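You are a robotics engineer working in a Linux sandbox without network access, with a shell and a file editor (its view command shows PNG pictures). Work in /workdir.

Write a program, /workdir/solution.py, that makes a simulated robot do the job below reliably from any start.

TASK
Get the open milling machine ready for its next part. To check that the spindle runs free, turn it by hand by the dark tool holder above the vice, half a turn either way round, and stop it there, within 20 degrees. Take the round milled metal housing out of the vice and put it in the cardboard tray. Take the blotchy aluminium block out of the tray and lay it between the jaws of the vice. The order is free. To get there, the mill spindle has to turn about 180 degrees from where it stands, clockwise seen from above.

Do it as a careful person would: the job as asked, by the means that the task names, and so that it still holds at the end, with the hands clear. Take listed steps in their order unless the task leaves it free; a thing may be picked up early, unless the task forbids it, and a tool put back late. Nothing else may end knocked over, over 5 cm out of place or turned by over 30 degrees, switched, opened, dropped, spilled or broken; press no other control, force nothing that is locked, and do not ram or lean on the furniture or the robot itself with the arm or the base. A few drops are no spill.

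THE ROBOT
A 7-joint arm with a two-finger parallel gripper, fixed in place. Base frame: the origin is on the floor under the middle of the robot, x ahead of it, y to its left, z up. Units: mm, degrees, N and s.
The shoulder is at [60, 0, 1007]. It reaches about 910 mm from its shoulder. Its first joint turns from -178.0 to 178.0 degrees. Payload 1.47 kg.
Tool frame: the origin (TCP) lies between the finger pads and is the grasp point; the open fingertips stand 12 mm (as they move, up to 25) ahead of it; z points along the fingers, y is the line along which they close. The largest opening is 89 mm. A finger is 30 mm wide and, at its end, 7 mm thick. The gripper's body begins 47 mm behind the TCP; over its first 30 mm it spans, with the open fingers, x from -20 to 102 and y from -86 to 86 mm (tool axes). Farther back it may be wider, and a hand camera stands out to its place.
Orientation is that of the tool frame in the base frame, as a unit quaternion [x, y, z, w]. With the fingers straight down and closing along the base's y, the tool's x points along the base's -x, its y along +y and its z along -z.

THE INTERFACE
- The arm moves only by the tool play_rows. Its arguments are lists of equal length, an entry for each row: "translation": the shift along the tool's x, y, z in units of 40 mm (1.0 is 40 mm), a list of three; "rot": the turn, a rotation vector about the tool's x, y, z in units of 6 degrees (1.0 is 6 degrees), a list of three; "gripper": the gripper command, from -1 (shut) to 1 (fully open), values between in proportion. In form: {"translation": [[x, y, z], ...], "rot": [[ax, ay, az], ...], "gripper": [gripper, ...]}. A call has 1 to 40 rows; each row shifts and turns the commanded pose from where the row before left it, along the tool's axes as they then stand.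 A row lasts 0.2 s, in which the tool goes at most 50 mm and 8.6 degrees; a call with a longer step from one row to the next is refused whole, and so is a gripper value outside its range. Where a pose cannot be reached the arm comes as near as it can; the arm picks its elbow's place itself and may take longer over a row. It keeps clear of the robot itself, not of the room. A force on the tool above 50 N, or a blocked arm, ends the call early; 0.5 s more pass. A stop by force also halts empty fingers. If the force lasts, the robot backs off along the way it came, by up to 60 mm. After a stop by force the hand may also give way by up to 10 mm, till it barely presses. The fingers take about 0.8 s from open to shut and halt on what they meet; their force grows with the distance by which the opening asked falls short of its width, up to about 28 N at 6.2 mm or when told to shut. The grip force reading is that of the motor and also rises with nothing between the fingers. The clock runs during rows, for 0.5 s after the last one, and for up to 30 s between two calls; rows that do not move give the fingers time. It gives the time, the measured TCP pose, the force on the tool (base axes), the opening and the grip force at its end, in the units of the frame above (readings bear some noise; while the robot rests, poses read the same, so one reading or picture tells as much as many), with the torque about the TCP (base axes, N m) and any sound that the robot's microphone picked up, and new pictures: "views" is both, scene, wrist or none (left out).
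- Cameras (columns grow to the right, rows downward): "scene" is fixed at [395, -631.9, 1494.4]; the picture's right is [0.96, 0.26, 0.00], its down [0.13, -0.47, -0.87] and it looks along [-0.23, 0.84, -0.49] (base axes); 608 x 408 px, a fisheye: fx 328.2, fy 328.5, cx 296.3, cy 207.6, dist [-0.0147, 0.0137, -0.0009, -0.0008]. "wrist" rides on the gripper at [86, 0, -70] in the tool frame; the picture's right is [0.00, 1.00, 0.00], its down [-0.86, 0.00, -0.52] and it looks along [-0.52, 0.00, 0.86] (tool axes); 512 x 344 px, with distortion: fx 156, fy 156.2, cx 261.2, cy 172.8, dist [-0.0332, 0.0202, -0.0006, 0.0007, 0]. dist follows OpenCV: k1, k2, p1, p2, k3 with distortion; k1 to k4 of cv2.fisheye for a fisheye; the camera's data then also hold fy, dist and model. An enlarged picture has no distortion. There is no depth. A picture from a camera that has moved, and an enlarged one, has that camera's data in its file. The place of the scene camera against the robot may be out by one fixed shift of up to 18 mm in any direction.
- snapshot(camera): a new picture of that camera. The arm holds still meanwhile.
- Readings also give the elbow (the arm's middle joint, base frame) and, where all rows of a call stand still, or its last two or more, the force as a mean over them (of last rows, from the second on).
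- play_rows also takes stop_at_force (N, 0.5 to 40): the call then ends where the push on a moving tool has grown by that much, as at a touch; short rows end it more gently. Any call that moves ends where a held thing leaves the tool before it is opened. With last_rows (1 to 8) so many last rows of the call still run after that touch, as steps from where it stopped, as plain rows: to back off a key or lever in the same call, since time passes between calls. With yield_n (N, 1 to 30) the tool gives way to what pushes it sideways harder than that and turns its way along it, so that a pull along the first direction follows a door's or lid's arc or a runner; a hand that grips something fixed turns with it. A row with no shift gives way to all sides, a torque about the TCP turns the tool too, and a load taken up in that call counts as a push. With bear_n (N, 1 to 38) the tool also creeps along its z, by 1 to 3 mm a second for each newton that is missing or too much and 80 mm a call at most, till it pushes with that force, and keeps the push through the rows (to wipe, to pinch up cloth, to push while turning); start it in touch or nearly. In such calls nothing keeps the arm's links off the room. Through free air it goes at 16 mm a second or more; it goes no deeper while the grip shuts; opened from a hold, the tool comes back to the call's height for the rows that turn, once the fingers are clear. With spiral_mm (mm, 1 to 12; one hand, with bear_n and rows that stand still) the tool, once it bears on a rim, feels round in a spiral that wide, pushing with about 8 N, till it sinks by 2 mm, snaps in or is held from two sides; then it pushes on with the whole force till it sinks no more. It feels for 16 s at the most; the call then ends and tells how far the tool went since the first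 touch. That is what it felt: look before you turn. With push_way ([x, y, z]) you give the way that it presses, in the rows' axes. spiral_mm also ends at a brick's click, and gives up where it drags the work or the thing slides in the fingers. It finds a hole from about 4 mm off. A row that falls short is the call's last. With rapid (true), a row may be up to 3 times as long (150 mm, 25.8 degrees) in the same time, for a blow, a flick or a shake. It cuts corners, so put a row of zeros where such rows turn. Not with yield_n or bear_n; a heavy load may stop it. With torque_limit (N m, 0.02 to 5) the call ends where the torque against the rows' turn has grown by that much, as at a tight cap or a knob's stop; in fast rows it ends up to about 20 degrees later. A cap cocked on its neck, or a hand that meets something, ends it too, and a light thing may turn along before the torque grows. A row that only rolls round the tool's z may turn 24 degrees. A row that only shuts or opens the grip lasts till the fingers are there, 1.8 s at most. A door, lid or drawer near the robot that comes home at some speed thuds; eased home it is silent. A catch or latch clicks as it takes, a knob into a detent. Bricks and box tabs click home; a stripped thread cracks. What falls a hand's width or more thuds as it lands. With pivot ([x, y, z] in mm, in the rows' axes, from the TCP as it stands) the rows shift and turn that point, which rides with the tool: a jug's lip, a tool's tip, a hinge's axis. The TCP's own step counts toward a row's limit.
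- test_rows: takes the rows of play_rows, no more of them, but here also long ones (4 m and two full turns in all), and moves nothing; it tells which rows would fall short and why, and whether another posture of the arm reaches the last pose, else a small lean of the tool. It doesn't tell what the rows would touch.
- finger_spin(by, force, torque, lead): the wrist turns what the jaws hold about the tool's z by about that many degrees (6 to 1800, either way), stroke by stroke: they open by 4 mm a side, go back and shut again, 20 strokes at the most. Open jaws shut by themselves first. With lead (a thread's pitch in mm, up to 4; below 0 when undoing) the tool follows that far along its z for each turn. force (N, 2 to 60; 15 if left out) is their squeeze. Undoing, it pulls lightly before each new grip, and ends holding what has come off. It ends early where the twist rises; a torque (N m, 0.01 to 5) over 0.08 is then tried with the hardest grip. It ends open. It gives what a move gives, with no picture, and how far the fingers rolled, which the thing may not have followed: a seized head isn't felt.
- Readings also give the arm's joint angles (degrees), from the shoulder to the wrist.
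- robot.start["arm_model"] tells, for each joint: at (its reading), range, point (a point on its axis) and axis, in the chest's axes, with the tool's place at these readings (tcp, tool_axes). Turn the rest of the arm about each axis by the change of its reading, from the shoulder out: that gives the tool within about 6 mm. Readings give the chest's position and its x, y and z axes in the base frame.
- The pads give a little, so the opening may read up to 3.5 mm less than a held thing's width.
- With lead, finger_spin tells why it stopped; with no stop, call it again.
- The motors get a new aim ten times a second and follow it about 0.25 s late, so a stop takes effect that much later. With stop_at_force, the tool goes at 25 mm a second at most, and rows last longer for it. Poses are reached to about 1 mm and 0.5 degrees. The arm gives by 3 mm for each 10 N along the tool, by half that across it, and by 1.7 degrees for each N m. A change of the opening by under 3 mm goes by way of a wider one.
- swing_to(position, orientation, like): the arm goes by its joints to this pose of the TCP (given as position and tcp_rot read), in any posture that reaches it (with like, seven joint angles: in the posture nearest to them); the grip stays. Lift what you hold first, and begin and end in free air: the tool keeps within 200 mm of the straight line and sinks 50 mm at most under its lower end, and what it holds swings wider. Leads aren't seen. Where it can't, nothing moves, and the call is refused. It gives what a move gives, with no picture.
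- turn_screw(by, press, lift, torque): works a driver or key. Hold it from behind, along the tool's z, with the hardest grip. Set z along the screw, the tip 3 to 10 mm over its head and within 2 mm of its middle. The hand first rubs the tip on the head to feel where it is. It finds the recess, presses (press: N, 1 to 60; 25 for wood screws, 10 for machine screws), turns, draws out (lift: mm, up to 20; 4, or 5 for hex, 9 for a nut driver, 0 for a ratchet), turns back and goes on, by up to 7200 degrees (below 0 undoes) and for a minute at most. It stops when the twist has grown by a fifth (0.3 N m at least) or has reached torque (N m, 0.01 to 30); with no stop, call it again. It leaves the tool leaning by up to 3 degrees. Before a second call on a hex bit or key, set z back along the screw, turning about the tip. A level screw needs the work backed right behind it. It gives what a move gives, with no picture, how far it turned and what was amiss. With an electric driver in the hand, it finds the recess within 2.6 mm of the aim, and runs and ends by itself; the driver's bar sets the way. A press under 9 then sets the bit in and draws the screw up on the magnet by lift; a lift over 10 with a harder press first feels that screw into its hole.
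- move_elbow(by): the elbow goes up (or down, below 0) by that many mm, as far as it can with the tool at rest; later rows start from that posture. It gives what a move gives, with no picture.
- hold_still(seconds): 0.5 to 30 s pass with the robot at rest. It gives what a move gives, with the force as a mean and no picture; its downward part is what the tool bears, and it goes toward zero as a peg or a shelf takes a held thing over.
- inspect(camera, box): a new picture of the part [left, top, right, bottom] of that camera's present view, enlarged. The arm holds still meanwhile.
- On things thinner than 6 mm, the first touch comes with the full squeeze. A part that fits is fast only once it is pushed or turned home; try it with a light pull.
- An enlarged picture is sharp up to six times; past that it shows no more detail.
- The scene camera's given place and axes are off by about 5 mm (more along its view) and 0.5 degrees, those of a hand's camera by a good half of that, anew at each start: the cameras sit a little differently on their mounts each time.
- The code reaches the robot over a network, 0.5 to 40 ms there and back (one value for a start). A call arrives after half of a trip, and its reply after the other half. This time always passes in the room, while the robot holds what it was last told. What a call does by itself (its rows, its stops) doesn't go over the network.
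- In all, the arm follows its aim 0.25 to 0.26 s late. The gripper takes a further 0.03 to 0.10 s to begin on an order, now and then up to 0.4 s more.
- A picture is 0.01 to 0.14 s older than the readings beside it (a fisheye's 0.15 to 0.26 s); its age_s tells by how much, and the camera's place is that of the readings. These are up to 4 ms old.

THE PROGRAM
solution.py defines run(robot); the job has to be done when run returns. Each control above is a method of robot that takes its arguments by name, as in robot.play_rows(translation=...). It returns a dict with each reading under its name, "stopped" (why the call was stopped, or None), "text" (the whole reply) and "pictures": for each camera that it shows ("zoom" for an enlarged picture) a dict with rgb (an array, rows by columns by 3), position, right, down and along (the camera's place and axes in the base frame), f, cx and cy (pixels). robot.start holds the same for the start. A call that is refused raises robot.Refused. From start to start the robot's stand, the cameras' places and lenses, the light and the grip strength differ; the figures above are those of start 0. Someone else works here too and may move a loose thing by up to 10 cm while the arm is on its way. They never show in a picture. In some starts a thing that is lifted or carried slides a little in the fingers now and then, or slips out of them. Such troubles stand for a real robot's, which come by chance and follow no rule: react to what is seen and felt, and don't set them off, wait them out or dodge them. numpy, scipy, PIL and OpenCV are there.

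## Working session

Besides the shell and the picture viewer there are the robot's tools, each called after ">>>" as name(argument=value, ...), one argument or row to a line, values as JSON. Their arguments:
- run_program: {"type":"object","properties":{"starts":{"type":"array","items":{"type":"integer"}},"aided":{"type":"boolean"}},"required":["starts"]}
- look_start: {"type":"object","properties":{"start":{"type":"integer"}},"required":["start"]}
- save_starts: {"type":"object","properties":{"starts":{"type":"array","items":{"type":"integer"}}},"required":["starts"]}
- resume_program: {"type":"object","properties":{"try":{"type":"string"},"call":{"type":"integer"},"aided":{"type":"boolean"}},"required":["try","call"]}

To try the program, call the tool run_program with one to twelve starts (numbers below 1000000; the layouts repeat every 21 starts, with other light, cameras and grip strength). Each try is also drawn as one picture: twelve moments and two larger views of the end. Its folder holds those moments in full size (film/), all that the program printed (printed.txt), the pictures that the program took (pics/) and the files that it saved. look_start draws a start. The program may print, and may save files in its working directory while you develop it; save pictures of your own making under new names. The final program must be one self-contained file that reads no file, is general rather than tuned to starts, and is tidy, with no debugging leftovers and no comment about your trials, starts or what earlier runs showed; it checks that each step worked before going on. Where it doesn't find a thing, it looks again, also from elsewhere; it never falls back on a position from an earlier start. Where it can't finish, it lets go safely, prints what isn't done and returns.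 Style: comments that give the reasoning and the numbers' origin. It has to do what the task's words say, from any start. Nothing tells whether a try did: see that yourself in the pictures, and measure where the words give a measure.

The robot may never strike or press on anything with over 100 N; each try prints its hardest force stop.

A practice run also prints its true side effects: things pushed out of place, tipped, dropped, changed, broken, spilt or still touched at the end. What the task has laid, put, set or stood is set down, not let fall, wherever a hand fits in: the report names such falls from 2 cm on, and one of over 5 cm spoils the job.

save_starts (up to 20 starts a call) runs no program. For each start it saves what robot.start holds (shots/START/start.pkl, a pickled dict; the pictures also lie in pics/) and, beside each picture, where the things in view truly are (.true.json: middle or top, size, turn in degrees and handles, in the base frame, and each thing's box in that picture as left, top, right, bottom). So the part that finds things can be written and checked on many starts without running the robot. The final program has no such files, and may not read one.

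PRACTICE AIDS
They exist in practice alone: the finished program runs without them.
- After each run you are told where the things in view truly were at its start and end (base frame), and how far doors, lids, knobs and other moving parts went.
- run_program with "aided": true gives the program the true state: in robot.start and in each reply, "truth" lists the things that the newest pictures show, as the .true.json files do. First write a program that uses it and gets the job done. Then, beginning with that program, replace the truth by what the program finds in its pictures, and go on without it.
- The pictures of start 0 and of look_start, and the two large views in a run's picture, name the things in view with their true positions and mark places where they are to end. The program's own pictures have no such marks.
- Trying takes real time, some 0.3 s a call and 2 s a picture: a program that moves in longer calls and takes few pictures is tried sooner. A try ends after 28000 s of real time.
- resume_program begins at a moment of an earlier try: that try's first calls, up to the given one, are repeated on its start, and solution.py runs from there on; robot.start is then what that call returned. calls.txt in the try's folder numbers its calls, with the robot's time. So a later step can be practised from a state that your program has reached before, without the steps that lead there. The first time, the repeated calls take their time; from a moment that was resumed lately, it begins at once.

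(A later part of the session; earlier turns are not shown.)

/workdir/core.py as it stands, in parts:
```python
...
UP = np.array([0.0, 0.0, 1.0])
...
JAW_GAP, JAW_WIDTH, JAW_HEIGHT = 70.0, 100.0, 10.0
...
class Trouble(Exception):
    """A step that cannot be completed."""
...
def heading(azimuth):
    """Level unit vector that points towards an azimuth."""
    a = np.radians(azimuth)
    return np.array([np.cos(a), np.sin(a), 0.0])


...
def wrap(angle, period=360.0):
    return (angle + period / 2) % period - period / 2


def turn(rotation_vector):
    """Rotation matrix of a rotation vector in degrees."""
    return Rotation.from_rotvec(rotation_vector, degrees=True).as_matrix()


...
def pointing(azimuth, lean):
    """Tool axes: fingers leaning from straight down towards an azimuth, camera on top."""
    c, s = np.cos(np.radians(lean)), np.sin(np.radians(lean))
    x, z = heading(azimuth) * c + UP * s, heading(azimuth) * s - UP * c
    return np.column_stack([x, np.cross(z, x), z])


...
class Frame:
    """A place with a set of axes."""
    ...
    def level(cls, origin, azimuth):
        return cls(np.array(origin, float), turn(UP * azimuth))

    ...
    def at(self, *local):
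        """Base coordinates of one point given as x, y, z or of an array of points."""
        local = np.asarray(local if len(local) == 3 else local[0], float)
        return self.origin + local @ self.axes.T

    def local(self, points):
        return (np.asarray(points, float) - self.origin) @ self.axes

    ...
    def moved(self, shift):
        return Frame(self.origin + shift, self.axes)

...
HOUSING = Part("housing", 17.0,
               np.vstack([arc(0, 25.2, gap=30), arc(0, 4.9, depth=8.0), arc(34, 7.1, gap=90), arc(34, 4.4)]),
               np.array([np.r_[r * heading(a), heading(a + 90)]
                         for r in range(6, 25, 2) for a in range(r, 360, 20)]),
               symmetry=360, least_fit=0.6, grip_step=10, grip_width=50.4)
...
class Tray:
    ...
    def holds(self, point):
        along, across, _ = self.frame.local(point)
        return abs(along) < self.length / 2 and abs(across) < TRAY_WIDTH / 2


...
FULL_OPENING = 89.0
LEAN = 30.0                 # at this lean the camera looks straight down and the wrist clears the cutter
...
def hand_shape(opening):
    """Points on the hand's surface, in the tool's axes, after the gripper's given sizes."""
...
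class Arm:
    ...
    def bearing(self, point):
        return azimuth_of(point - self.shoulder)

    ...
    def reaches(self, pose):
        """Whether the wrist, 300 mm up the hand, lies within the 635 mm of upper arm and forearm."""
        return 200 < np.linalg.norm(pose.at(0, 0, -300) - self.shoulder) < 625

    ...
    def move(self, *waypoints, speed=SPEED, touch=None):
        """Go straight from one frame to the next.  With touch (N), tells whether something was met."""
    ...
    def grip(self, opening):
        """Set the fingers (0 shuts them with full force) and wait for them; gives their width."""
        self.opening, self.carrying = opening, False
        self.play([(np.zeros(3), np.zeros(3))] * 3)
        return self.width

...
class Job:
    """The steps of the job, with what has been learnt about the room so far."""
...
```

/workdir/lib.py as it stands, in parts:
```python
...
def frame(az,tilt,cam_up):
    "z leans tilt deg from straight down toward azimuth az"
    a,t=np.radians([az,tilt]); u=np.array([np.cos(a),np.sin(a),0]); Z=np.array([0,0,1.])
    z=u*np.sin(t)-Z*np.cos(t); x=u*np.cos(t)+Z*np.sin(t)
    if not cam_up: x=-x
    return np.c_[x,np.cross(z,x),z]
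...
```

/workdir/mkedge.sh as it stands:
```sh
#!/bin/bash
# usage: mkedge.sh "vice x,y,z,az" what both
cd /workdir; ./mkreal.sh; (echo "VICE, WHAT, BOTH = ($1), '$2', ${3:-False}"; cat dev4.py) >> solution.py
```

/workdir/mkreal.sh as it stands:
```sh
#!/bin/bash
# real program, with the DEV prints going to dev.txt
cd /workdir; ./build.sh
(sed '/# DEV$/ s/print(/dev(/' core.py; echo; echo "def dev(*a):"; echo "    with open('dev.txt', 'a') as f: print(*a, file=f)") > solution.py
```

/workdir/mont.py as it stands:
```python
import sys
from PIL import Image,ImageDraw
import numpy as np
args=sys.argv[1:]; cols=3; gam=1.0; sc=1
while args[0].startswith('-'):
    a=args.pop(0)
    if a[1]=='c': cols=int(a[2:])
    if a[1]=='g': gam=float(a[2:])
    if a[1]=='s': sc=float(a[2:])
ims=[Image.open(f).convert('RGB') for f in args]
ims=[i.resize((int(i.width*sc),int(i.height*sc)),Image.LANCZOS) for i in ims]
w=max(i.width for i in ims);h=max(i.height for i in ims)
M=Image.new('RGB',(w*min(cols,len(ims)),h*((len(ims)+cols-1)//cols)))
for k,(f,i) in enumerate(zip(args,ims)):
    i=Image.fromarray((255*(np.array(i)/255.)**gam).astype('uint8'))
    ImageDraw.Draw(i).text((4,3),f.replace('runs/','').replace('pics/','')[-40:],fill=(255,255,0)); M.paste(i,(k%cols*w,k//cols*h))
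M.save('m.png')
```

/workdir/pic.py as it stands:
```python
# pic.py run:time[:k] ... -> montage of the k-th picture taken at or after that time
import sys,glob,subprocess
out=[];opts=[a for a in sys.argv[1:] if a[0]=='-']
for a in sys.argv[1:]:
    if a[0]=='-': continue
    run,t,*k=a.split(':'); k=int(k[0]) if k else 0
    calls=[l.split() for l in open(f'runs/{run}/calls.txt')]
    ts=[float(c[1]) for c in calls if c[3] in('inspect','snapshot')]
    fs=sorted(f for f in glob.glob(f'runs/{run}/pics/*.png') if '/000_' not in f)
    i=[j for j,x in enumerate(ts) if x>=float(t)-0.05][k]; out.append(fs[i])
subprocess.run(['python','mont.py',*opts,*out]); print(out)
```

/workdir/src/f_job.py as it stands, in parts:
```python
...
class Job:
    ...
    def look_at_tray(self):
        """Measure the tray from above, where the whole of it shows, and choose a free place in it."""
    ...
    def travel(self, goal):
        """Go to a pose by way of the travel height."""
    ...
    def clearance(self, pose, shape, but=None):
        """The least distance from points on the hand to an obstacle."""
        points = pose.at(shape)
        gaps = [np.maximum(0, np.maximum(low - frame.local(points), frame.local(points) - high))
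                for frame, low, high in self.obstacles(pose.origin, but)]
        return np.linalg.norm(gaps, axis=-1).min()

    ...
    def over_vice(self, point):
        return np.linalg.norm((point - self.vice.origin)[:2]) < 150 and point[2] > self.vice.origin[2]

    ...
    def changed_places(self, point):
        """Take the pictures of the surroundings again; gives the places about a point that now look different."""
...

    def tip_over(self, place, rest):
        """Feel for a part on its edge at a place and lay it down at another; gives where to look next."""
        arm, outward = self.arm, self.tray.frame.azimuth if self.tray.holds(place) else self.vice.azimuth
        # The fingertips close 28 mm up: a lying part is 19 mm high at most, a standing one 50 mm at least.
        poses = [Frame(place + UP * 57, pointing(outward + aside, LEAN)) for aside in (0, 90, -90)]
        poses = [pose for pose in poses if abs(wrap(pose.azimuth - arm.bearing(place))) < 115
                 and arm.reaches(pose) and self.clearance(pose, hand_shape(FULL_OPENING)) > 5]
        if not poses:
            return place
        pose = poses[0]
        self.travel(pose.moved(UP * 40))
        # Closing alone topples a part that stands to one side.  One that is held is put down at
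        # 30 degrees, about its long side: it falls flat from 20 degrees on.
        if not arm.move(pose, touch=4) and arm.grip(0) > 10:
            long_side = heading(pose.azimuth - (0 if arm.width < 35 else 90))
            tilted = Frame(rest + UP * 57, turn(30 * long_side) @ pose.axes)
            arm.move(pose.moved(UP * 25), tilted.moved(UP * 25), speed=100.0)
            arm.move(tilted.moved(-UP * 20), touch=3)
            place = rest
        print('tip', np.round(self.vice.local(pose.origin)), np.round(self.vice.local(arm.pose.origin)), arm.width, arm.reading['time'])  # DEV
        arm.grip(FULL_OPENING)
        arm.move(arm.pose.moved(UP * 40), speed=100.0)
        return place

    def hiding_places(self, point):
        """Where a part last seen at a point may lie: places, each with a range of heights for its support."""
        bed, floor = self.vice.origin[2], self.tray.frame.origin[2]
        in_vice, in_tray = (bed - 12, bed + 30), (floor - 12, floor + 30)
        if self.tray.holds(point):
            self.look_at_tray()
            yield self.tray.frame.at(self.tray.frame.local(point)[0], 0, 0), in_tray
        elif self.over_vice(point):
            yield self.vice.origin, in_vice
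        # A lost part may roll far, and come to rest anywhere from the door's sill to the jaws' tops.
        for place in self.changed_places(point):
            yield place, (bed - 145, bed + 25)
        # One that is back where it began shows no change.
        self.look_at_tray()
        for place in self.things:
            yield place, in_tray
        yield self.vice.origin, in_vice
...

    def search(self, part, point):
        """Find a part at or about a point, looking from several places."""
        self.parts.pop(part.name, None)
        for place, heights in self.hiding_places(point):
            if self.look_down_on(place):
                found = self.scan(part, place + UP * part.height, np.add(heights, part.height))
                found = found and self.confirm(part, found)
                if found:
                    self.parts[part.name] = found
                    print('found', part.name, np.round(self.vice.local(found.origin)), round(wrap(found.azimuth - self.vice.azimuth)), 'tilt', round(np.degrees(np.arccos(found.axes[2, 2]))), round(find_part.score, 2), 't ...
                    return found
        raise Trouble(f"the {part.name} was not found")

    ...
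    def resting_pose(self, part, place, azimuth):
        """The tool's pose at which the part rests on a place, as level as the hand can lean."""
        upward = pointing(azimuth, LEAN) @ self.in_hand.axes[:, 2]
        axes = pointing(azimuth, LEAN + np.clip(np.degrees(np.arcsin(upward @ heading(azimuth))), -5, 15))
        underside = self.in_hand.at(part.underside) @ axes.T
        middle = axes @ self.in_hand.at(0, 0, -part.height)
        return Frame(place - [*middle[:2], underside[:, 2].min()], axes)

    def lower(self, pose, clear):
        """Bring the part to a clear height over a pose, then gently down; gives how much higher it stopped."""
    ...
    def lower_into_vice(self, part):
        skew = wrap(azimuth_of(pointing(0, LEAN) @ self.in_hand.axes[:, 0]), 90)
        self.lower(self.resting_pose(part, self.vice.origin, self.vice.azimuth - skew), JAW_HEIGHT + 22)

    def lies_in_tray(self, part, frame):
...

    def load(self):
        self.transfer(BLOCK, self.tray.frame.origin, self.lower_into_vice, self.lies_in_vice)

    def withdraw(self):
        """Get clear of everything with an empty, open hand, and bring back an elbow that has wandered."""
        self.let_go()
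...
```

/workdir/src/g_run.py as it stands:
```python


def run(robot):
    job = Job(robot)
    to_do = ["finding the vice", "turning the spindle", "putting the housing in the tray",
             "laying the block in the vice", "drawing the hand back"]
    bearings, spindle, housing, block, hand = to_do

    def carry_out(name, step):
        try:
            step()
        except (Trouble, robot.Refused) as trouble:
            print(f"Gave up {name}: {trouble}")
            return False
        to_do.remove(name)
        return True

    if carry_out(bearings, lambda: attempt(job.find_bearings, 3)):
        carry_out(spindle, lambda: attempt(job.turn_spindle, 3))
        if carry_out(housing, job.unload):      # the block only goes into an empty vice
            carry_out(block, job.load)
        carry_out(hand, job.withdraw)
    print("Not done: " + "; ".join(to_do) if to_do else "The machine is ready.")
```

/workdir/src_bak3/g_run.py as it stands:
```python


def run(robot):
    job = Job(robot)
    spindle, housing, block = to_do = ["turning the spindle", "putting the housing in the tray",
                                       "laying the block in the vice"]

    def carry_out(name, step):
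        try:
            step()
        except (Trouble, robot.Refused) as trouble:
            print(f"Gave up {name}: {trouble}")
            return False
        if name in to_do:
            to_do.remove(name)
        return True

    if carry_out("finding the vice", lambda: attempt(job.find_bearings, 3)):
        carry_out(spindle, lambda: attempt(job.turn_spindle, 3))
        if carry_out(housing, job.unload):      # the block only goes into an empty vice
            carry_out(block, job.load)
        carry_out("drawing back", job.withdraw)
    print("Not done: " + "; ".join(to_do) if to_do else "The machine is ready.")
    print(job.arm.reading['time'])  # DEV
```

```bash
cd /workdir && python pic.py -s0.8 048_start229:219 048_start229:225 048_start229:345 048_start229:422 048_start229:440 048_start229:470; tail -30 runs/048_start229/calls.txt | cut -c1-150; tail -12 runs/048_start229/joints.txt
```

```text
['runs/048_start229/pics/303_wrist.png', 'runs/048_start229/pics/307_wrist.png', 'runs/048_start229/pics/348_zoom.png', 'runs/048_start229/pics/410_zoom.png', 'runs/048_start229/pics/415_zoom.png', 'runs/048_start229/pics/426_zoom.png']
426 552.4 s inspect
427 553.5 s inspect
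428 553.7 s inspect
429 553.9 s inspect
430 554.1 s inspect
431 554.3 s inspect
432 554.5 s inspect
433 554.7 s inspect
434 554.9 s inspect
435 561.6 s play_rows
436 563.8 s play_rows
437 565.8 s play_rows
438 567.7 s play_rows
439 568.6 s play_rows
440 570.1 s play_rows
441 570.9 s play_rows
442 570.9 s inspect
443 571.2 s inspect
444 572.0 s inspect
445 572.3 s inspect
446 572.5 s inspect
447 572.7 s inspect
448 572.9 s inspect
449 573.1 s inspect
450 573.4 s inspect
451 573.6 s inspect
452 576.3 s play_rows
453 578.4 s play_rows
454 580.2 s play_rows
455 581.4 s play_rows
552.0 1 [ 56.   4.  17. 116.  -3.  30.   2.] [  89.   70. 1296.] [ 239.  572. 1014.]
561.6 29 [ 12.  15. -28. 112.  30.  28. -36.] [ 1.830e+02 -1.000e+00  1.279e+03] [ 670. -144.  963.]
563.8 1 [ 10.  19. -24. 113.  36.  24. -42.] [ 202.    3. 1269.] [ 672. -142.  922.]
565.8 3 [ 10.  19. -25. 113.  36.  23. -41.] [ 204.    3. 1270.] [ 672. -143.  922.]
567.7 3 [ 10.  19. -25. 113.  36.  23. -41.] [ 204.    3. 1270.] [ 672. -143.  922.]
568.6 2 [ 12.  15. -28. 111.  29.  28. -35.] [ 188.    0. 1275.] [ 671. -142.  962.]
570.1 4 [ 21.   3. -34. 118.   3.  29.  -2.] [ 126.   -6. 1294.] [ 635. -128. 1014.]
570.9 1 [ 21.   3. -34. 118.   4.  29.  -3.] [ 126.   -6. 1294.] [ 634. -133. 1014.]
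576.3 9 [  7.  38. -25.  79.  32.  39. -30.] [ 277.    5. 1212.] [ 790. -131.  962.]
578.4 1 [  6.  40. -23.  81.  34.  34. -32.] [ 288.    4. 1199.] [ 790. -132.  921.]
580.2 3 [  6.  40. -23.  81.  34.  34. -32.] [ 288.    4. 1199.] [ 790. -132.  921.]
581.4 14 [  6.  38. -24.  81.  32.  36. -31.] [ 278.    6. 1208.] [ 787. -133.  947.]
```

```bash
cd /workdir && ls runs/048_start229/pics | head -20; grep -n "inspect\|snapshot" runs/048_start229/calls.txt | awk '{print $1,$2,$4}' | head -150 | tr '\n' ';'
```

```text
115_wrist.json
115_wrist.png
123_zoom.json
123_zoom.png
125_zoom.json
125_zoom.png
129_zoom.json
129_zoom.png
131_zoom.json
131_zoom.png
134_zoom.json
134_zoom.png
138_wrist.json
138_wrist.png
141_wrist.json
141_wrist.png
145_wrist.json
145_wrist.png
148_wrist.json
148_wrist.png
1:1 0.0 snapshot;2:2 0.5 inspect;5:5 7.5 inspect;7:7 9.6 inspect;10:10 15.2 inspect;12:12 18.8 inspect;14:14 20.4 inspect;18:18 26.3 inspect;21:21 28.3 inspect;23:23 29.8 inspect;25:25 31.8 inspect;30:30 39.6 inspect;35:35 47.7 inspect;40:40 55.2 inspect;45:45 62.9 inspect;50:50 70.5 inspect;55:55 78.5 inspect;61:61 86.9 snapshot;64:64 91.3 snapshot;67:67 95.4 snapshot;70:70 99.6 snapshot;72:72 100.7 snapshot;74:74 102.0 snapshot;77:77 109.2 inspect;79:79 111.3 inspect;82:82 117.8 inspect;94:94 135.6 snapshot;101:101 142.9 inspect;103:103 144.9 inspect;106:106 150.5 inspect;108:108 153.4 inspect;110:110 155.2 inspect;114:114 158.9 snapshot;117:117 163.2 snapshot;120:120 167.4 snapshot;123:123 171.5 snapshot;125:125 172.9 snapshot;128:128 179.5 snapshot;131:131 183.9 snapshot;134:134 188.1 snapshot;137:137 192.2 snapshot;139:139 193.8 snapshot;142:142 196.0 inspect;143:143 196.3 inspect;144:144 197.3 inspect;145:145 197.6 inspect;146:146 197.8 inspect;147:147 198.2 inspect;148:148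 198.4 inspect;151:151 205.6 inspect;152:152 205.9 inspect;153:153 207.2 inspect;154:154 207.4 inspect;155:155 207.7 inspect;156:156 208.0 inspect;157:157 208.2 inspect;158:158 208.5 inspect;159:159 208.8 inspect;160:160 209.0 inspect;170:170 224.2 inspect;172:172 225.7 inspect;175:175 232.2 inspect;189:189 253.0 inspect;191:191 255.1 inspect;194:194 261.8 inspect;211:211 285.6 inspect;213:213 287.0 inspect;216:216 294.0 inspect;230:230 314.4 snapshot;233:233 318.8 snapshot;236:236 322.9 snapshot;239:239 327.8 snapshot;242:242 338.0 inspect;243:243 338.3 inspect;244:244 341.7 inspect;245:245 342.0 inspect;246:246 342.3 inspect;247:247 342.5 inspect;248:248 342.8 inspect;249:249 343.0 inspect;250:250 343.3 inspect;251:251 343.5 inspect;253:253 345.5 inspect;260:260 355.1 snapshot;263:263 359.5 snapshot;266:266 363.6 snapshot;269:269 368.0 snapshot;272:272 377.3 inspect;273:273 377.6 inspect;274:274 380.8 inspect;275:275 381.0 inspect;276:276 381.3 inspect;277:277 381.5 inspect;278:278 381.8 inspect;279:279 382.0 inspect;280:280 382.3 inspect;281:281 382.5 inspect;283:283 383.9 inspect;290:290 393.5 snapshot;293:293 397.8 snapshot;296:296 402.0 snapshot;299:299 406.2 snapshot;302:302 415.6 inspect;303:303 415.9 inspect;304:304 419.0 inspect;305:305 419.3 inspect;306:306 419.5 inspect;307:307 419.8 inspect;308:308 420.0 inspect;309:309 420.2 inspect;310:310 420.5 inspect;311:311 420.7 inspect;313:313 422.7 inspect;316:316 435.8 inspect;331:331 462.3 snapshot;334:334 467.4 inspect;335:335 467.8 inspect;336:336 468.9 inspect;337:337 469.2 inspect;338:338 469.4 inspect;339:339 469.6 inspect;340:340 469.8 inspect;341:341 470.0 inspect;342:342 470.3 inspect;343:343 470.5 inspect;346:346 477.2 snapshot;349:349 481.7 snapshot;352:352 486.6 snapshot;355:355 490.8 snapshot;358:358 496.2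 inspect;359:359 496.5 inspect;360:360 499.2 inspect;361:361 499.4 inspect;362:362 499.7 inspect;363:363 499.9 inspect;364:364 500.1 inspect;365:365 500.3 inspect;366:366 500.5 inspect;367:367 500.7 inspect;370:370 504.9 inspect;371:371 505.2 inspect;372:372 508.0 inspect;373:373 508.2 inspect;374:374 508.4 inspect;375:375 508.7 inspect;376:376 508.9 inspect;378:378 510.1 inspect;381:381 513.1 inspect;382:382 513.4 inspect;383:383 516.1 inspect;
```

```bash
cd /workdir && sed -i 's/    i=\[j for j,x in enumerate(ts)/    ts=ts[len(ts)-len(fs):]\n    i=[j for j,x in enumerate(ts)/' pic.py && python pic.py -s0.8 048_start229:224 048_start229:345 048_start229:422 048_start229:435 048_start229:462 048_start229:467
```

```text
['runs/048_start229/pics/199_zoom.png', 'runs/048_start229/pics/290_zoom.png', 'runs/048_start229/pics/353_zoom.png', 'runs/048_start229/pics/357_zoom.png', 'runs/048_start229/pics/373_wrist.png', 'runs/048_start229/pics/376_zoom.png']
```

View /workdir/m.png

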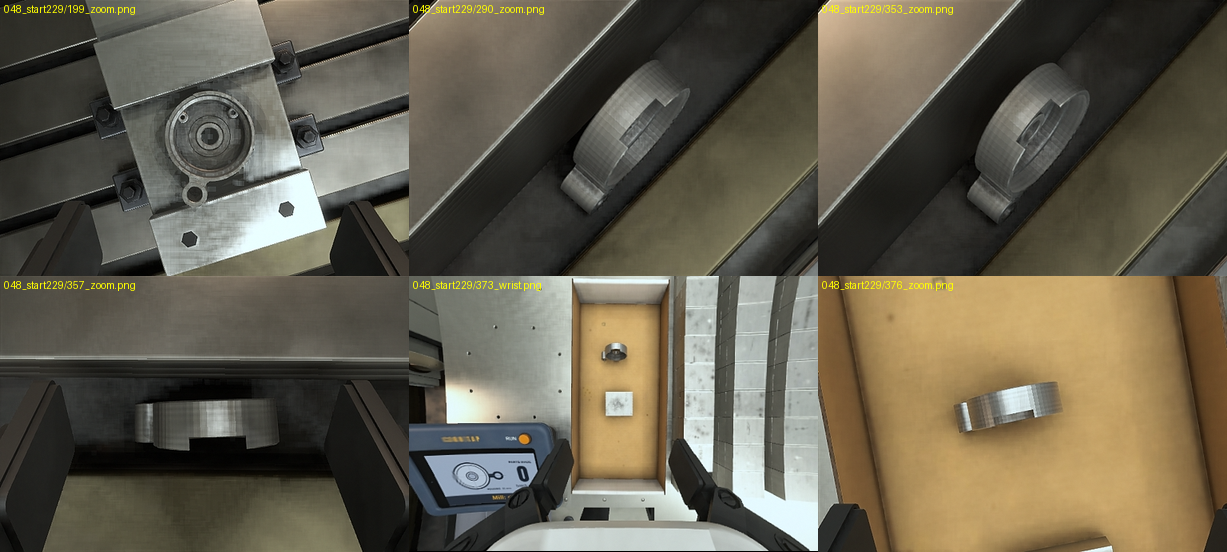

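```bash
cd /workdir && python - <<'EOF'
import re
p='src/f_job.py'; s=open(p).read()
a=s.index("    def tip_over(self"); b=s.index("    def search(self")
s=s[:a]+'''    def tip_over(self, place, rest):
        """Feel for a part on its edge at a place and lay it down at another; gives where to look next."""
        arm, outward = self.arm, self.tray.frame.azimuth if self.tray.holds(place) else self.vice.azimuth
        for aside in (0, 90, -90):
            # The fingertips close 28 mm up: a lying part is 19 mm high at most, a standing one 50 at least.
            pose = Frame(place + UP * 57, pointing(outward + aside, LEAN))
            if (abs(wrap(pose.azimuth - arm.bearing(place))) > 115 or not arm.reaches(pose)
                    or self.clearance(pose, hand_shape(FULL_OPENING)) < 5):
                continue
            self.travel(pose.moved(UP * 40))
            # Closing alone topples a part that stands to one side.  One that is held by its faces is
            # put down at 30 degrees, for it falls flat from 20 on; one held by its rim needs another side.
            width = FULL_OPENING if arm.move(pose, touch=4) else arm.grip(0)
            if 10 < width < 35:
                place, tilted = rest, Frame(rest + UP * 57, turn(30 * heading(pose.azimuth)) @ pose.axes)
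                with suppress(Trouble):     # the look that follows tells what came of it
                    arm.move(pose.moved(UP * 25), tilted.moved(UP * 25), speed=100.0)
                    arm.move(tilted.moved(-UP * 20), touch=3)
            print('tip', aside, np.round(self.vice.local(pose.origin)), np.round(self.vice.local(arm.pose.origin)), width, arm.width, arm.reading['time'])  # DEV
            arm.grip(FULL_OPENING)
            arm.move(arm.pose.moved(UP * 40), speed=100.0)
            if width < 35:
                break
        return place

    def hiding_places(self, point):
        """Where a part last seen at a point may lie: places, each with a range of heights for its support."""
        bed, floor = self.vice.origin[2], self.tray.frame.origin[2]
        in_vice, in_tray = (bed - 12, bed + 30), (floor - 12, floor + 30)
        if self.tray.holds(point):
            self.look_at_tray()
            yield self.tray.frame.at(self.tray.frame.local(point)[0], 0, 0), in_tray
        elif self.over_vice(point):
            yield self.vice.origin, in_vice
        # A lost part may roll far, and come to rest anywhere from the door's sill to the jaws' tops.
        for place in self.changed_places(point):
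            yield place, (bed - 145, bed + 25)
        for _ in range(2):          # the second round finds what the first has upset
            # One that is back where it began shows no change.
            self.look_at_tray()
            for place in self.things:
                yield place, in_tray
            yield self.vice.origin, in_vice
            # One that has come to stand on its edge is only recognised once it lies flat again.
            stands = [(place, self.spot, in_tray) for place in self.things]
            stands += [(self.vice.at(*offset, 0), self.vice.origin, in_vice)
                       for offset in ((0, 0), (0, 25), (0, -25), (20, 0), (-20, 0))]
            for place, rest, heights in sorted(stands, key=lambda stand: np.linalg.norm(stand[1] - point)):
                yield self.tip_over(place, rest), heights

'''+s[b:]
s=s.replace('''        self.lower(self.resting_pose(part, self.vice.origin, self.vice.azimuth - skew), JAW_HEIGHT + 22)
''','''        pose = self.resting_pose(part, self.vice.origin, self.vice.azimuth - skew)
        if self.lower(pose, JAW_HEIGHT + 22) > JAW_HEIGHT + 6:
            raise Trouble(f"the {part.name} met something above the jaws")
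''')
s=s.replace('''    def load(self):
''','''    def load(self):
        housing = self.parts.get(HOUSING.name)
        if self.taken_at is None or housing and self.over_vice(housing.origin):
            raise Trouble("the vice has not been emptied")
''')
open(p,'w').write(s)
p='src/g_run.py'; s=open(p).read()
s=s.replace('''        if carry_out(housing, job.unload):      # the block only goes into an empty vice
            carry_out(block, job.load)
''','''        carry_out(housing, job.unload)
        carry_out(block, job.load)
''')
open(p,'w').write(s)
EOF
grep -h "^touch" runs/0{2,3,4}*/dev.txt | awk '{print int($2)}' | sort -n | uniq -c | tr '\n' ';'; ./mkedge.sh "250,610,929,90" housing True
```

```text
      1 -14;      1 -7;      5 -6;      4 -5;      3 -4;      4 -3;      6 -2;      8 -1;      8 0;      5 1;     13 2;      6 3;      3 5;      4 6;      2 7;      3 8;      1 9;      1 10;      1 11;      2 15;      1 17;grep: runs/02*/dev.txt: No such file or directory
```

```bash
cd /workdir && for f in runs/*/dev.txt; do awk -v f=$f '/^found/{w=$2} /^touch/{if ($2>7||$2<-8) print f, w, $2}' $f; done; for f in runs/*/dev.txt; do awk '/^found/{w=$2} /^touch/{if (w=="block") print int($2)}' $f; done | sort -n | uniq -c | tr '\n' ';'
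```

```text
runs/030_start122/dev.txt block 17.0
runs/030_start125/dev.txt block 9.3
runs/030_start126/dev.txt block 10.5
runs/031_start115/dev.txt block 8.8
runs/034_start3/dev.txt housing -14.0
runs/034_start4/dev.txt block 7.1
runs/041_start128/dev.txt block 15.2
runs/041_start129/dev.txt block 8.5
runs/044_start135/dev.txt block 11.9
runs/044_start187/dev.txt block 8.5
runs/044_start208/dev.txt housing 7.1
runs/048_start229/dev.txt housing 15.3
      3 0;      4 1;     12 2;      5 3;      2 5;      4 6;      1 7;      3 8;      1 9;      1 10;      1 11;      1 15;      1 17;
```

>>> resume_program(
  try="047_start250",
  call=107,
)

```text
start 250: the program ran to its end; ended at 462 s after 296 calls; force stops 0; side effects: none; picture: runs/049_start250/film.png
truly, at the start (base frame, mm): mill spindle middle [250.0, 610.0, 1273.0], turned to 0.0 degrees (shut 0.0, open 360.0); milled metal housing middle [250.0, 603.0, 944.0], turned -90.0 degrees; cardboard tray middle [701.0, -143.0, 886.0], turned -91.0 degrees; tarnished aluminium block middle [671.0, -142.0, 873.0], turned -90.0 degrees; machine vice top [250.0, 610.0, 930.0], turned -90.0 degrees; braided console lead middle [408.0, 44.0, 845.0]; console run button middle [600.0, 40.0, 940.0], slid to -0.0 (shut 0.0, open 2.0); screen console middle [524.0, 139.0, 902.0], turned -90.0 degrees
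truly, at the end (base frame, mm): mill spindle middle [250.0, 610.0, 1272.0], turned to 180.3 degrees (shut 0.0, open 360.0); milled metal housing middle [786.0, -140.0, 871.0], turned 167.0 degrees; cardboard tray middle [701.0, -143.0, 886.0], turned -91.0 degrees; tarnished aluminium block middle [250.0, 611.0, 940.0], turned 0.0 degrees; machine vice top [250.0, 610.0, 930.0], turned -90.0 degrees; vice valve middle [-150.0, 320.0, 1070.0], turned to 0.0 degrees (shut 0.0, open 90.0); vice jaw middle [250.0, 665.0, 935.0], slid to 0.0 (shut 0.0, open 19.0); program dial middle [-260.0, 319.0, 1165.0], turned to 0.0 degrees (shut 0.0, open 90.0); coolant reservoir lid middle [-150.0, 287.0, 826.0], turned to -0.0 degrees (shut 0.0, open 92.0)
truly, parts that move: mill spindle turns from 0 (shut) to 360 (open) degrees: 0 at the start, 0 to 180.3 on the way, 180.3 at the end; console run button slides from 0 (shut) to 2 (open) mm: -0 at the start, -0 to -0 on the way, -0 at the end; vice jaw slides from 0 (shut) to 19 (open) mm: 0 at the start, 0 to 0 on the way, 0 at the end; coolant reservoir lid turns from 0 (shut) to 92 (open) degrees: -0 at the start, -0 to -0 on the way, -0 at the end; spindle head slides from 0 (shut) to 250 (open) mm: 0 at the start, 0 to 0.9 on the way, 0.9 at the end; vice valve turns from 0 (shut) to 90 (open) degrees: 0 at the start, 0 to 0 on the way, 0 at the end; feed hold button slides from 0 (shut) to 4 (open) mm: -0 at the start, -0 to -0 on the way, -0 at the end; program dial turns from 0 (shut) to 90 (open) degrees: 0 at the start, 0 to 0 on the way, 0 at the end
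DONE 462.3
```

```bash
cd /workdir; grep -v examine runs/049_start250/dev.txt; grep -n "JAW_HEIGHT + 6" src/f_job.py
```

```text
vice [250.2 610.3 929. ] 89.9 5 0.15
tray [-752. -452.  -65.] 433
things [[-751.0, -422.0, -65.0]]
changes [(100, -299, -60, 0.52), (-20, -369, 20, 0.4), (-25, -294, -20, 0.34), (-110, -304, 40, 0.31), (85, -44, -100, 0.28), (-95, -364, 0, 0.27), (0, -84, -40, 0.24)]
tray [-752. -452.  -65.] 437
things [[-751.0, -422.0, -65.0]]
tip 0 [ 0.  0. 57.] [ 0. -0. 59.] 18.8 18.8 307.2
tip 0 [ 0. 25. 57.] [ 0.  1. 84.] 19.6 0.0 322.9
tip 0 [ -0. -25.  57.] [  0. -24.  66.] 89.0 88.8 335.6
tip 0 [20.  0. 57.] [ 0. -0. 61.] 16.8 16.8 352.8
tip 0 [-20.  -0.  57.] [ 0. -1. 54.] 16.7 16.7 370.7
  confirm 0.94 miss 0.0 dz -1.4
found housing [ 4.  4. 18.] 155 tilt 1 0.94 t 377.3
  stop [ 6.  3. 25.] -16 30 dz -5.0
grasp [ 6.  3. 30.] -16 50.8 0.91 dz 0.1
touch -0.5
tray [-752. -453.  -65.] 436
things [[-751.0, -423.0, -65.0], [-750.0, -538.0, -65.0]]
  confirm 0.96 miss 0.2 dz 0.9
found housing [-752. -545.  -49.] 77 tilt 0 0.96 t 416.9
tray [-752. -452.  -66.] 438
things [[-751.0, -422.0, -66.0], [-750.0, -538.0, -66.0]]
  confirm 0.97 miss 0.3 dz -0.1
found block [-752. -422.  -48.] 0 tilt 3 0.97 t 422.5
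  stop [-752. -425.  -46.] -90 30 dz -5.1
grasp [-752. -425.  -40.] -89 63.6 0.96 dz 0.9
touch 2.2
  confirm 0.94 miss 0.4 dz -1.3
found block [ 1.  0. 20.] -90 tilt 1 0.94 t 457.5
578:        if self.lower(pose, JAW_HEIGHT + 22) > JAW_HEIGHT + 6:
```

```bash
cd /workdir && python pic.py -s0.8 049_start250:290 049_start250:309 049_start250:324 049_start250:337 049_start250:354 049_start250:372; awk '$2>296 && $2<325' runs/049_start250/calls.txt | grep -v inspect | cut -c1-200; awk '$1>296 && $1<325' runs/049_start250/joints.txt
```

```text
['runs/049_start250/pics/289_zoom.png', 'runs/049_start250/pics/311_zoom.png', 'runs/049_start250/pics/330_zoom.png', 'runs/049_start250/pics/347_zoom.png', 'runs/049_start250/pics/367_zoom.png', 'runs/049_start250/pics/387_zoom.png']
264 297.4 s play_rows
266 299.6 s play_rows
267 301.7 s play_rows
268 303.6 s play_rows
269 305.5 s play_rows
270 307.2 s play_rows
271 308.9 s play_rows
272 309.8 s play_rows
273 311.6 s play_rows
274 312.3 s play_rows
285 316.9 s play_rows
286 319.0 s play_rows
287 320.9 s play_rows
288 322.9 s play_rows
289 324.8 s play_rows
297.4 2 [ 60.  -9.  12. 130.   4.  28.  -3.] [  52.   11. 1304.] [ 218.  505. 1014.]
299.6 7 [ 65.  12.   6. 103.  14.  37. -28.] [ 105.  104. 1280.] [ 250.  610. 1026.]
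301.7 1 [ 64.  14.   7. 107.  15.  32. -30.] [ 110.  114. 1279.] [250. 610. 986.]
303.6 3 [ 64.  14.   7. 107.  15.  32. -30.] [ 110.  114. 1279.] [250. 610. 987.]
305.5 6 [ 51.  22.  13.  93.  42.  57. -40.] [ 148.  129. 1260.] [ 250.  611. 1009.]
307.2 1 [ 51.  22.  13.  95.  42.  54. -42.] [ 150.  132. 1260.] [250. 610. 988.]
308.9 3 [ 51.  22.  13.  95.  42.  54. -42.] [ 150.  130. 1257.] [250. 610. 988.]
309.8 2 [ 50.  20.  13.  92.  40.  58. -38.] [ 145.  123. 1262.] [ 250.  610. 1028.]
311.6 6 [ 65.   5.   8. 116.  -1.  30.   0.] [  86.   73. 1295.] [ 239.  573. 1014.]
312.3 1 [ 65.   5.   8. 116.  -1.  30.   0.] [  86.   73. 1295.] [ 239.  574. 1014.]
316.9 4 [ 62.  11.  12. 105.  10.  36. -23.] [ 100.  100. 1286.] [ 224.  611. 1025.]
319.0 1 [ 61.  13.  13. 110.  12.  29. -26.] [ 108.  108. 1280.] [225. 609. 986.]
320.9 3 [ 61.  13.  13. 110.  12.  30. -26.] [ 104.  107. 1284.] [225. 610. 986.]
322.9 6 [ 48.  21.  17.  94.  38.  55. -38.] [ 151.  120. 1264.] [ 249.  610. 1013.]
324.8 3 [ 48.  21.  17.  94.  38.  55. -38.] [ 151.  120. 1264.] [ 249.  610. 1012.]
```

View /workdir/m.png

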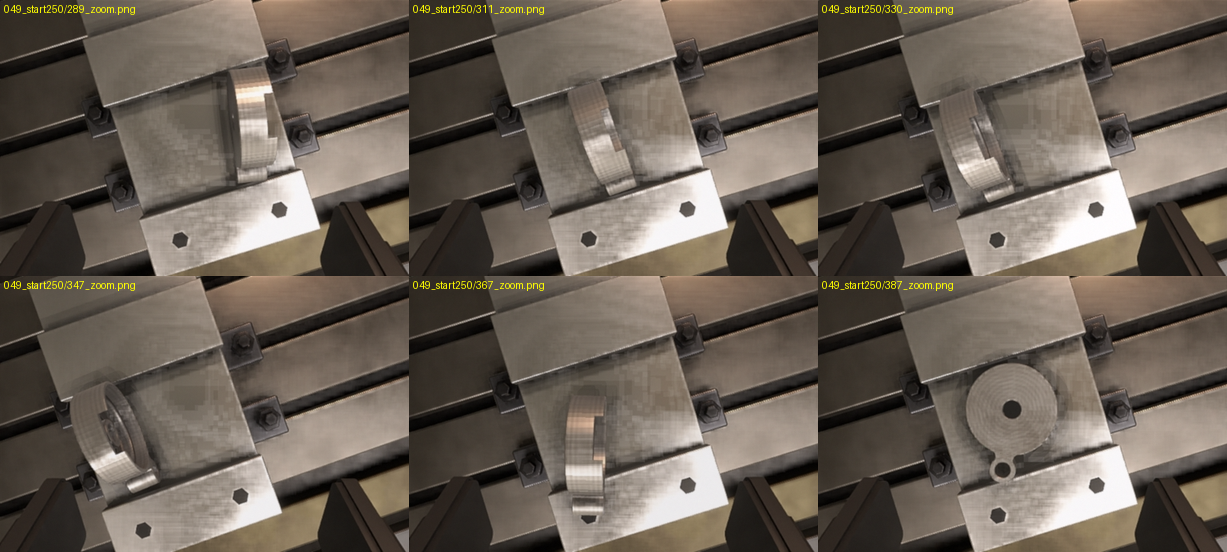

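```bash
cd /workdir && cat > t37.py <<'EOF'
from core import *
j=Job.__new__(Job); j.vice=Frame.level([0,0,0],0); j.nut=j.vice.at(0,0,325); j.parts={}
j.tray=Tray(Frame.level([-750,-450,-65],-90),436)
for tilt in (30,35,40,45):
  for name,rest,az0 in (('vice',j.vice.origin,0),('tray',j.tray.frame.at(90,0,0),-90)):
    for aside in (0,90,-90):
        az=az0+aside; left=heading(az+90); out=[]
        for dz in (50,57):
          t=Frame(rest+UP*dz+15*left, turn(tilt*heading(az))@pointing(az,LEAN))
          out.append([round(j.clearance(p,hand_shape(FULL_OPENING)),1) for p in (t,t.moved(-30*left+UP*3),t.moved(-30*left+UP*43))])
        print(tilt,name,aside,out, 'lowest', round((t.at(hand_shape(FULL_OPENING))-rest)[:,2].min()))
EOF
python t37.py
```

```text
30 vice 0 [[np.float64(8.8), np.float64(11.8), np.float64(50.3)], [np.float64(15.8), np.float64(18.8), np.float64(47.3)]] lowest 16
30 vice 90 [[np.float64(5.5), np.float64(1.8), np.float64(41.8)], [np.float64(11.4), np.float64(8.8), np.float64(47.3)]] lowest 16
30 vice -90 [[np.float64(5.5), np.float64(1.8), np.float64(41.8)], [np.float64(11.4), np.float64(8.8), np.float64(47.3)]] lowest 16
30 tray 0 [[np.float64(14.1), np.float64(0.0), np.float64(23.9)], [np.float64(17.3), np.float64(0.0), np.float64(30.1)]] lowest 16
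30 tray 90 [[np.float64(39.6), np.float64(14.2), np.float64(36.0)], [np.float64(42.0), np.float64(16.9), np.float64(41.6)]] lowest 16
30 tray -90 [[np.float64(42.9), np.float64(45.3), np.float64(65.3)], [np.float64(46.4), np.float64(47.4), np.float64(68.5)]] lowest 16
35 vice 0 [[np.float64(5.8), np.float64(8.8), np.float64(47.9)], [np.float64(12.8), np.float64(15.8), np.float64(46.7)]] lowest 13
35 vice 90 [[np.float64(2.9), np.float64(0.0), np.float64(38.8)], [np.float64(9.0), np.float64(5.8), np.float64(45.8)]] lowest 13
35 vice -90 [[np.float64(2.9), np.float64(0.0), np.float64(38.8)], [np.float64(9.0), np.float64(5.8), np.float64(45.8)]] lowest 13
35 tray 0 [[np.float64(9.8), np.float64(0.0), np.float64(18.5)], [np.float64(12.9), np.float64(0.0), np.float64(25.1)]] lowest 13
35 tray 90 [[np.float64(32.2), np.float64(8.9), np.float64(31.6)], [np.float64(37.4), np.float64(12.9), np.float64(36.6)]] lowest 13
35 tray -90 [[np.float64(37.4), np.float64(40.2), np.float64(60.3)], [np.float64(43.9), np.float64(44.9), np.float64(65.0)]] lowest 13
40 vice 0 [[np.float64(3.2), np.float64(6.2), np.float64(45.4)], [np.float64(10.2), np.float64(13.2), np.float64(45.3)]] lowest 10
40 vice 90 [[np.float64(0.4), np.float64(0.0), np.float64(36.2)], [np.float64(6.3), np.float64(3.2), np.float64(43.2)]] lowest 10
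40 vice -90 [[np.float64(0.4), np.float64(0.0), np.float64(36.2)], [np.float64(6.3), np.float64(3.2), np.float64(43.2)]] lowest 10
40 tray 0 [[np.float64(10.1), np.float64(0.0), np.float64(12.2)], [np.float64(10.1), np.float64(0.0), np.float64(19.2)]] lowest 10
40 tray 90 [[np.float64(24.2), np.float64(8.1), np.float64(28.4)], [np.float64(28.7), np.float64(8.4), np.float64(32.8)]] lowest 10
40 tray -90 [[np.float64(31.9), np.float64(34.5), np.float64(54.6)], [np.float64(38.1), np.float64(40.8), np.float64(59.0)]] lowest 10
45 vice 0 [[np.float64(0.9), np.float64(3.9), np.float64(42.4)], [np.float64(7.9), np.float64(10.9), np.float64(45.5)]] lowest 8
45 vice 90 [[np.float64(0.0), np.float64(0.0), np.float64(33.9)], [np.float64(3.1), np.float64(0.9), np.float64(40.9)]] lowest 8
45 vice -90 [[np.float64(0.0), np.float64(0.0), np.float64(33.9)], [np.float64(3.1), np.float64(0.9), np.float64(40.9)]] lowest 8
45 tray 0 [[np.float64(1.5), np.float64(0.0), np.float64(5.5)], [np.float64(8.5), np.float64(0.0), np.float64(12.2)]] lowest 8
45 tray 90 [[np.float64(18.1), np.float64(4.5), np.float64(24.5)], [np.float64(21.1), np.float64(9.3), np.float64(29.5)]] lowest 8
45 tray -90 [[np.float64(26.6), np.float64(29.0), np.float64(49.9)], [np.float64(32.4), np.float64(35.0), np.float64(53.6)]] lowest 8
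```

```bash
cd /workdir && python - <<'EOF'
p='src/f_job.py'; s=open(p).read()
a=s.index("            # Closing alone topples"); b=s.index("    def hiding_places(self")
s=s[:a]+'''            width = FULL_OPENING if arm.move(pose, touch=4) else arm.grip(0)
            print('tip', aside, np.round(self.vice.local(pose.origin)), width, arm.reading['time'])  # DEV
            if 10 < width < 35:             # held by its faces
                self.lay_flat(rest)
                return rest
            arm.grip(FULL_OPENING)
            arm.move(pose.moved(UP * 40), speed=100.0)
            if width <= 10:                 # nothing stands there; if it is wide, try from another side
                break
        return place

    def lay_flat(self, rest):
        """Put a part that is held on edge down at 35 degrees: from 25 on, its weight topples it."""
        arm, upright = self.arm, self.arm.pose
        right = heading(upright.azimuth - 90)
        tilted = Frame(rest + UP * 57 - 15 * right, turn(35 * heading(upright.azimuth)) @ upright.axes)
        with suppress(Trouble):             # the look that follows tells what came of it
            arm.move(upright.moved(UP * 25), tilted.moved(UP * 25), speed=100.0)
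            arm.move(tilted.moved(-UP * 20), touch=3)
        print('laid', np.round(self.vice.local(arm.pose.origin)), arm.width, arm.reading['time'])  # DEV
        arm.grip(FULL_OPENING)
        # The part now leans on the lower finger, which would right it again by going straight up.
        arm.move(arm.pose.moved(25 * right + 35 * UP), touch=8)

'''+s[b:]
s=s.replace("> JAW_HEIGHT + 6:", "> JAW_HEIGHT + 12:      # on a jaw, it is taken up again")
open(p,'w').write(s)
EOF
sed -n '/def tip_over/,/def hiding_places/p' src/f_job.py; ./mkedge.sh "250,610,929,90" housing False
```

```text
    def tip_over(self, place, rest):
        """Feel for a part on its edge at a place and lay it down at another; gives where to look next."""
        arm, outward = self.arm, self.tray.frame.azimuth if self.tray.holds(place) else self.vice.azimuth
        for aside in (0, 90, -90):
            # The fingertips close 28 mm up: a lying part is 19 mm high at most, a standing one 50 at least.
            pose = Frame(place + UP * 57, pointing(outward + aside, LEAN))
            if (abs(wrap(pose.azimuth - arm.bearing(place))) > 115 or not arm.reaches(pose)
                    or self.clearance(pose, hand_shape(FULL_OPENING)) < 5):
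                continue
            self.travel(pose.moved(UP * 40))
            width = FULL_OPENING if arm.move(pose, touch=4) else arm.grip(0)
            print('tip', aside, np.round(self.vice.local(pose.origin)), width, arm.reading['time'])  # DEV
            if 10 < width < 35:             # held by its faces
                self.lay_flat(rest)
                return rest
            arm.grip(FULL_OPENING)
            arm.move(pose.moved(UP * 40), speed=100.0)
            if width <= 10:                 # nothing stands there; if it is wide, try from another side
                break
        return place

    def lay_flat(self, rest):
        """Put a part that is held on edge down at 35 degrees: from 25 on, its weight topples it."""
        arm, upright = self.arm, self.arm.pose
        right = heading(upright.azimuth - 90)
        tilted = Frame(rest + UP * 57 - 15 * right, turn(35 * heading(upright.azimuth)) @ upright.axes)
        with suppress(Trouble):             # the look that follows tells what came of it
            arm.move(upright.moved(UP * 25), tilted.moved(UP * 25), speed=100.0)
            arm.move(tilted.moved(-UP * 20), touch=3)
        print('laid', np.round(self.vice.local(arm.pose.origin)), arm.width, arm.reading['time'])  # DEV
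        arm.grip(FULL_OPENING)
        # The part now leans on the lower finger, which would right it again by going straight up.
        arm.move(arm.pose.moved(25 * right + 35 * UP), touch=8)

    def hiding_places(self, point):
```

>>> resume_program(
  try="047_start250",
  call=107,
)

```text
start 250: the program ran to its end; ended at 361 s after 195 calls; force stops 0; side effects: none; picture: runs/050_start250/film.png
truly, at the start (base frame, mm): mill spindle middle [250.0, 610.0, 1273.0], turned to 0.0 degrees (shut 0.0, open 360.0); milled metal housing middle [250.0, 603.0, 944.0], turned -90.0 degrees; cardboard tray middle [701.0, -143.0, 886.0], turned -91.0 degrees; tarnished aluminium block middle [671.0, -142.0, 873.0], turned -90.0 degrees; machine vice top [250.0, 610.0, 930.0], turned -90.0 degrees; braided console lead middle [408.0, 44.0, 845.0]; console run button middle [600.0, 40.0, 940.0], slid to -0.0 (shut 0.0, open 2.0); screen console middle [524.0, 139.0, 902.0], turned -90.0 degrees
truly, at the end (base frame, mm): mill spindle middle [250.0, 610.0, 1272.0], turned to 180.3 degrees (shut 0.0, open 360.0); milled metal housing middle [784.0, -141.0, 871.0], turned 167.0 degrees; cardboard tray middle [701.0, -143.0, 886.0], turned -91.0 degrees; tarnished aluminium block middle [671.0, -142.0, 873.0], turned -90.0 degrees; machine vice top [250.0, 610.0, 930.0], turned -90.0 degrees; vice valve middle [-150.0, 320.0, 1070.0], turned to 0.0 degrees (shut 0.0, open 90.0); vice jaw middle [250.0, 665.0, 935.0], slid to 0.0 (shut 0.0, open 19.0); program dial middle [-260.0, 319.0, 1165.0], turned to 0.0 degrees (shut 0.0, open 90.0); coolant reservoir lid middle [-150.0, 287.0, 826.0], turned to -0.0 degrees (shut 0.0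, open 92.0)
truly, parts that move: mill spindle turns from 0 (shut) to 360 (open) degrees: 0 at the start, 0 to 180.3 on the way, 180.3 at the end; console run button slides from 0 (shut) to 2 (open) mm: -0 at the start, -0 to -0 on the way, -0 at the end; vice valve turns from 0 (shut) to 90 (open) degrees: 0 at the start, 0 to 0 on the way, 0 at the end; vice jaw slides from 0 (shut) to 19 (open) mm: 0 at the start, 0 to 0 on the way, 0 at the end; program dial turns from 0 (shut) to 90 (open) degrees: 0 at the start, 0 to 0 on the way, 0 at the end; coolant reservoir lid turns from 0 (shut) to 92 (open) degrees: -0 at the start, -0 to -0 on the way, -0 at the end; feed hold button slides from 0 (shut) to 4 (open) mm: -0 at the start, -0 to -0 on the way, -0 at the end
DONE 361.0
```

```bash
cd /workdir && grep -v examine runs/050_start250/dev.txt
```

```text
vice [250.6 610.2 929.1] 89.9 5 0.1
tray [-752. -453.  -66.] 436
things [[-832.0, -265.0, -66.0], [-751.0, -423.0, -66.0]]
changes [(-80, -329, 20, 0.43), (105, -369, -60, 0.37), (-20, -354, -20, 0.33), (-80, -249, 20, 0.26), (-130, -369, 20, 0.24), (-75, -194, 20, 0.17)]
tray [-752. -453.  -65.] 437
things [[-751.0, -423.0, -65.0]]
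tip 0 [ 0.  0. 57.] 19.1 282.4
laid [ 0. 15. 58.] 18.9 286.3
tip 0 [-0. 25. 57.] 16.6 300.9
laid [-0. 15. 52.] 16.6 304.9
  confirm 0.93 miss 0.2 dz -2.9
found housing [ 4. 20. 17.] 150 tilt 1 0.93 t 313.2
  stop [ 5. 19. 25.] -20 30 dz -4.2
grasp [ 5. 19. 30.] -20 50.9 0.87 dz 0.9
touch -1.1
tray [-752. -453.  -64.] 433
things [[-751.0, -423.0, -64.0], [-750.0, -536.0, -64.0]]
  confirm 0.96 miss 0.1 dz -1.0
found housing [-752. -543.  -50.] 77 tilt 1 0.96 t 353.0
```

```bash
cd /workdir && python pic.py -s0.8 050_start250:270 050_start250:289 050_start250:308; awk '$1>276 && $1<310' runs/050_start250/joints.txt
```

```text
['runs/050_start250/pics/270_zoom.png', 'runs/050_start250/pics/291_zoom.png', 'runs/050_start250/pics/311_zoom.png']
278.1 4 [ 60.  12.  12. 103.  11.  37. -27.] [ 108.  103. 1285.] [ 250.  610. 1026.]
280.2 1 [ 59.  15.  13. 107.  13.  31. -29.] [ 114.  114. 1279.] [252. 611. 987.]
282.4 3 [ 59.  15.  13. 107.  13.  31. -29.] [ 114.  114. 1279.] [252. 611. 987.]
284.4 7 [ 46.  22.  19.  94.  43.  58. -38.] [ 157.  123. 1261.] [ 235.  611. 1011.]
286.3 2 [ 45.  23.  20.  96.  44.  55. -41.] [ 162.  126. 1257.] [236. 610. 987.]
288.0 3 [ 45.  23.  20.  96.  44.  55. -41.] [ 162.  126. 1257.] [236. 610. 988.]
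290.2 1 [ 44.  24.  19.  89.  41.  61. -38.] [ 167.  122. 1257.] [ 261.  609. 1022.]
292.1 7 [ 60.   5.  13. 116.  -2.  29.   1.] [  86.   73. 1296.] [ 239.  574. 1014.]
292.9 1 [ 60.   5.  13. 116.  -3.  30.   2.] [  88.   73. 1294.] [ 239.  573. 1014.]
296.8 4 [ 57.  11.  17. 105.   9.  36. -23.] [ 101.   95. 1286.] [ 226.  610. 1026.]
298.9 1 [ 57.  13.  17. 109.  10.  30. -24.] [ 111.  105. 1278.] [226. 610. 986.]
300.9 3 [ 57.  13.  17. 109.  10.  30. -24.] [ 108.  107. 1282.] [225. 610. 986.]
302.9 7 [ 42.  23.  24.  93.  41.  57. -38.] [ 164.  120. 1259.] [ 236.  610. 1011.]
304.9 2 [ 44.  24.  21.  96.  43.  55. -42.] [ 163.  131. 1253.] [235. 610. 981.]
306.9 3 [ 44.  24.  21.  96.  43.  55. -42.] [ 163.  131. 1253.] [235. 610. 981.]
309.1 1 [ 43.  25.  20.  89.  41.  61. -38.] [ 171.  127. 1254.] [ 261.  610. 1015.]
```

View /workdir/m.png

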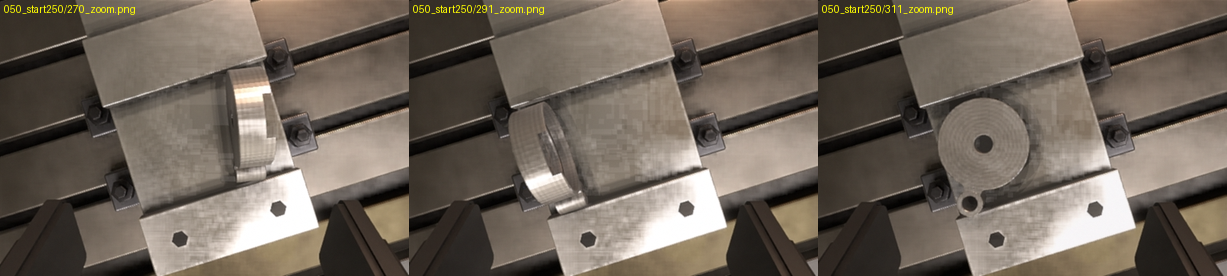

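```bash
cd /workdir && python - <<'EOF'
p='src/f_job.py'; s=open(p).read()
a=s.index("            if 10 < width < 35:  "); b=s.index("    def hiding_places(self")
s=s[:a]+'''            if 10 < width < 35:             # held by its faces
                self.lean_over(rest)
                place = rest
            arm.grip(FULL_OPENING)
            arm.move(arm.pose.moved(UP * 40), speed=100.0)
            if width < 35:                  # else it was met by its rim: try from another side
                break
        return place

    def lean_over(self, rest):
        """Put a part that is held on edge down at 40 degrees: from 25 on, its weight topples it."""
        arm, upright = self.arm, self.arm.pose
        # Its foot comes 30 mm left of the TCP and must be on the vice's bed; the hand leans right
        # and must keep off the tray's wall.
        place = rest + heading(upright.azimuth + 90) * (15 if self.tray.holds(rest) else -10)
        tilted = Frame(place + UP * 75, turn(40 * heading(upright.azimuth)) @ upright.axes)
        with suppress(Trouble):             # the look that follows tells what came of it
            arm.move(upright.moved(UP * 25), tilted, speed=100.0)
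            arm.move(tilted.moved(-UP * 35), touch=3)
            arm.move(arm.pose.moved(UP * 5))        # room for the lower finger to open
        print('laid', np.round(self.vice.local(arm.pose.origin)), arm.width, arm.reading['time'])  # DEV

'''+s[b:]
open(p,'w').write(s)
EOF
./mkedge.sh "250,610,929,90" housing False
```

```text
(no output)
```

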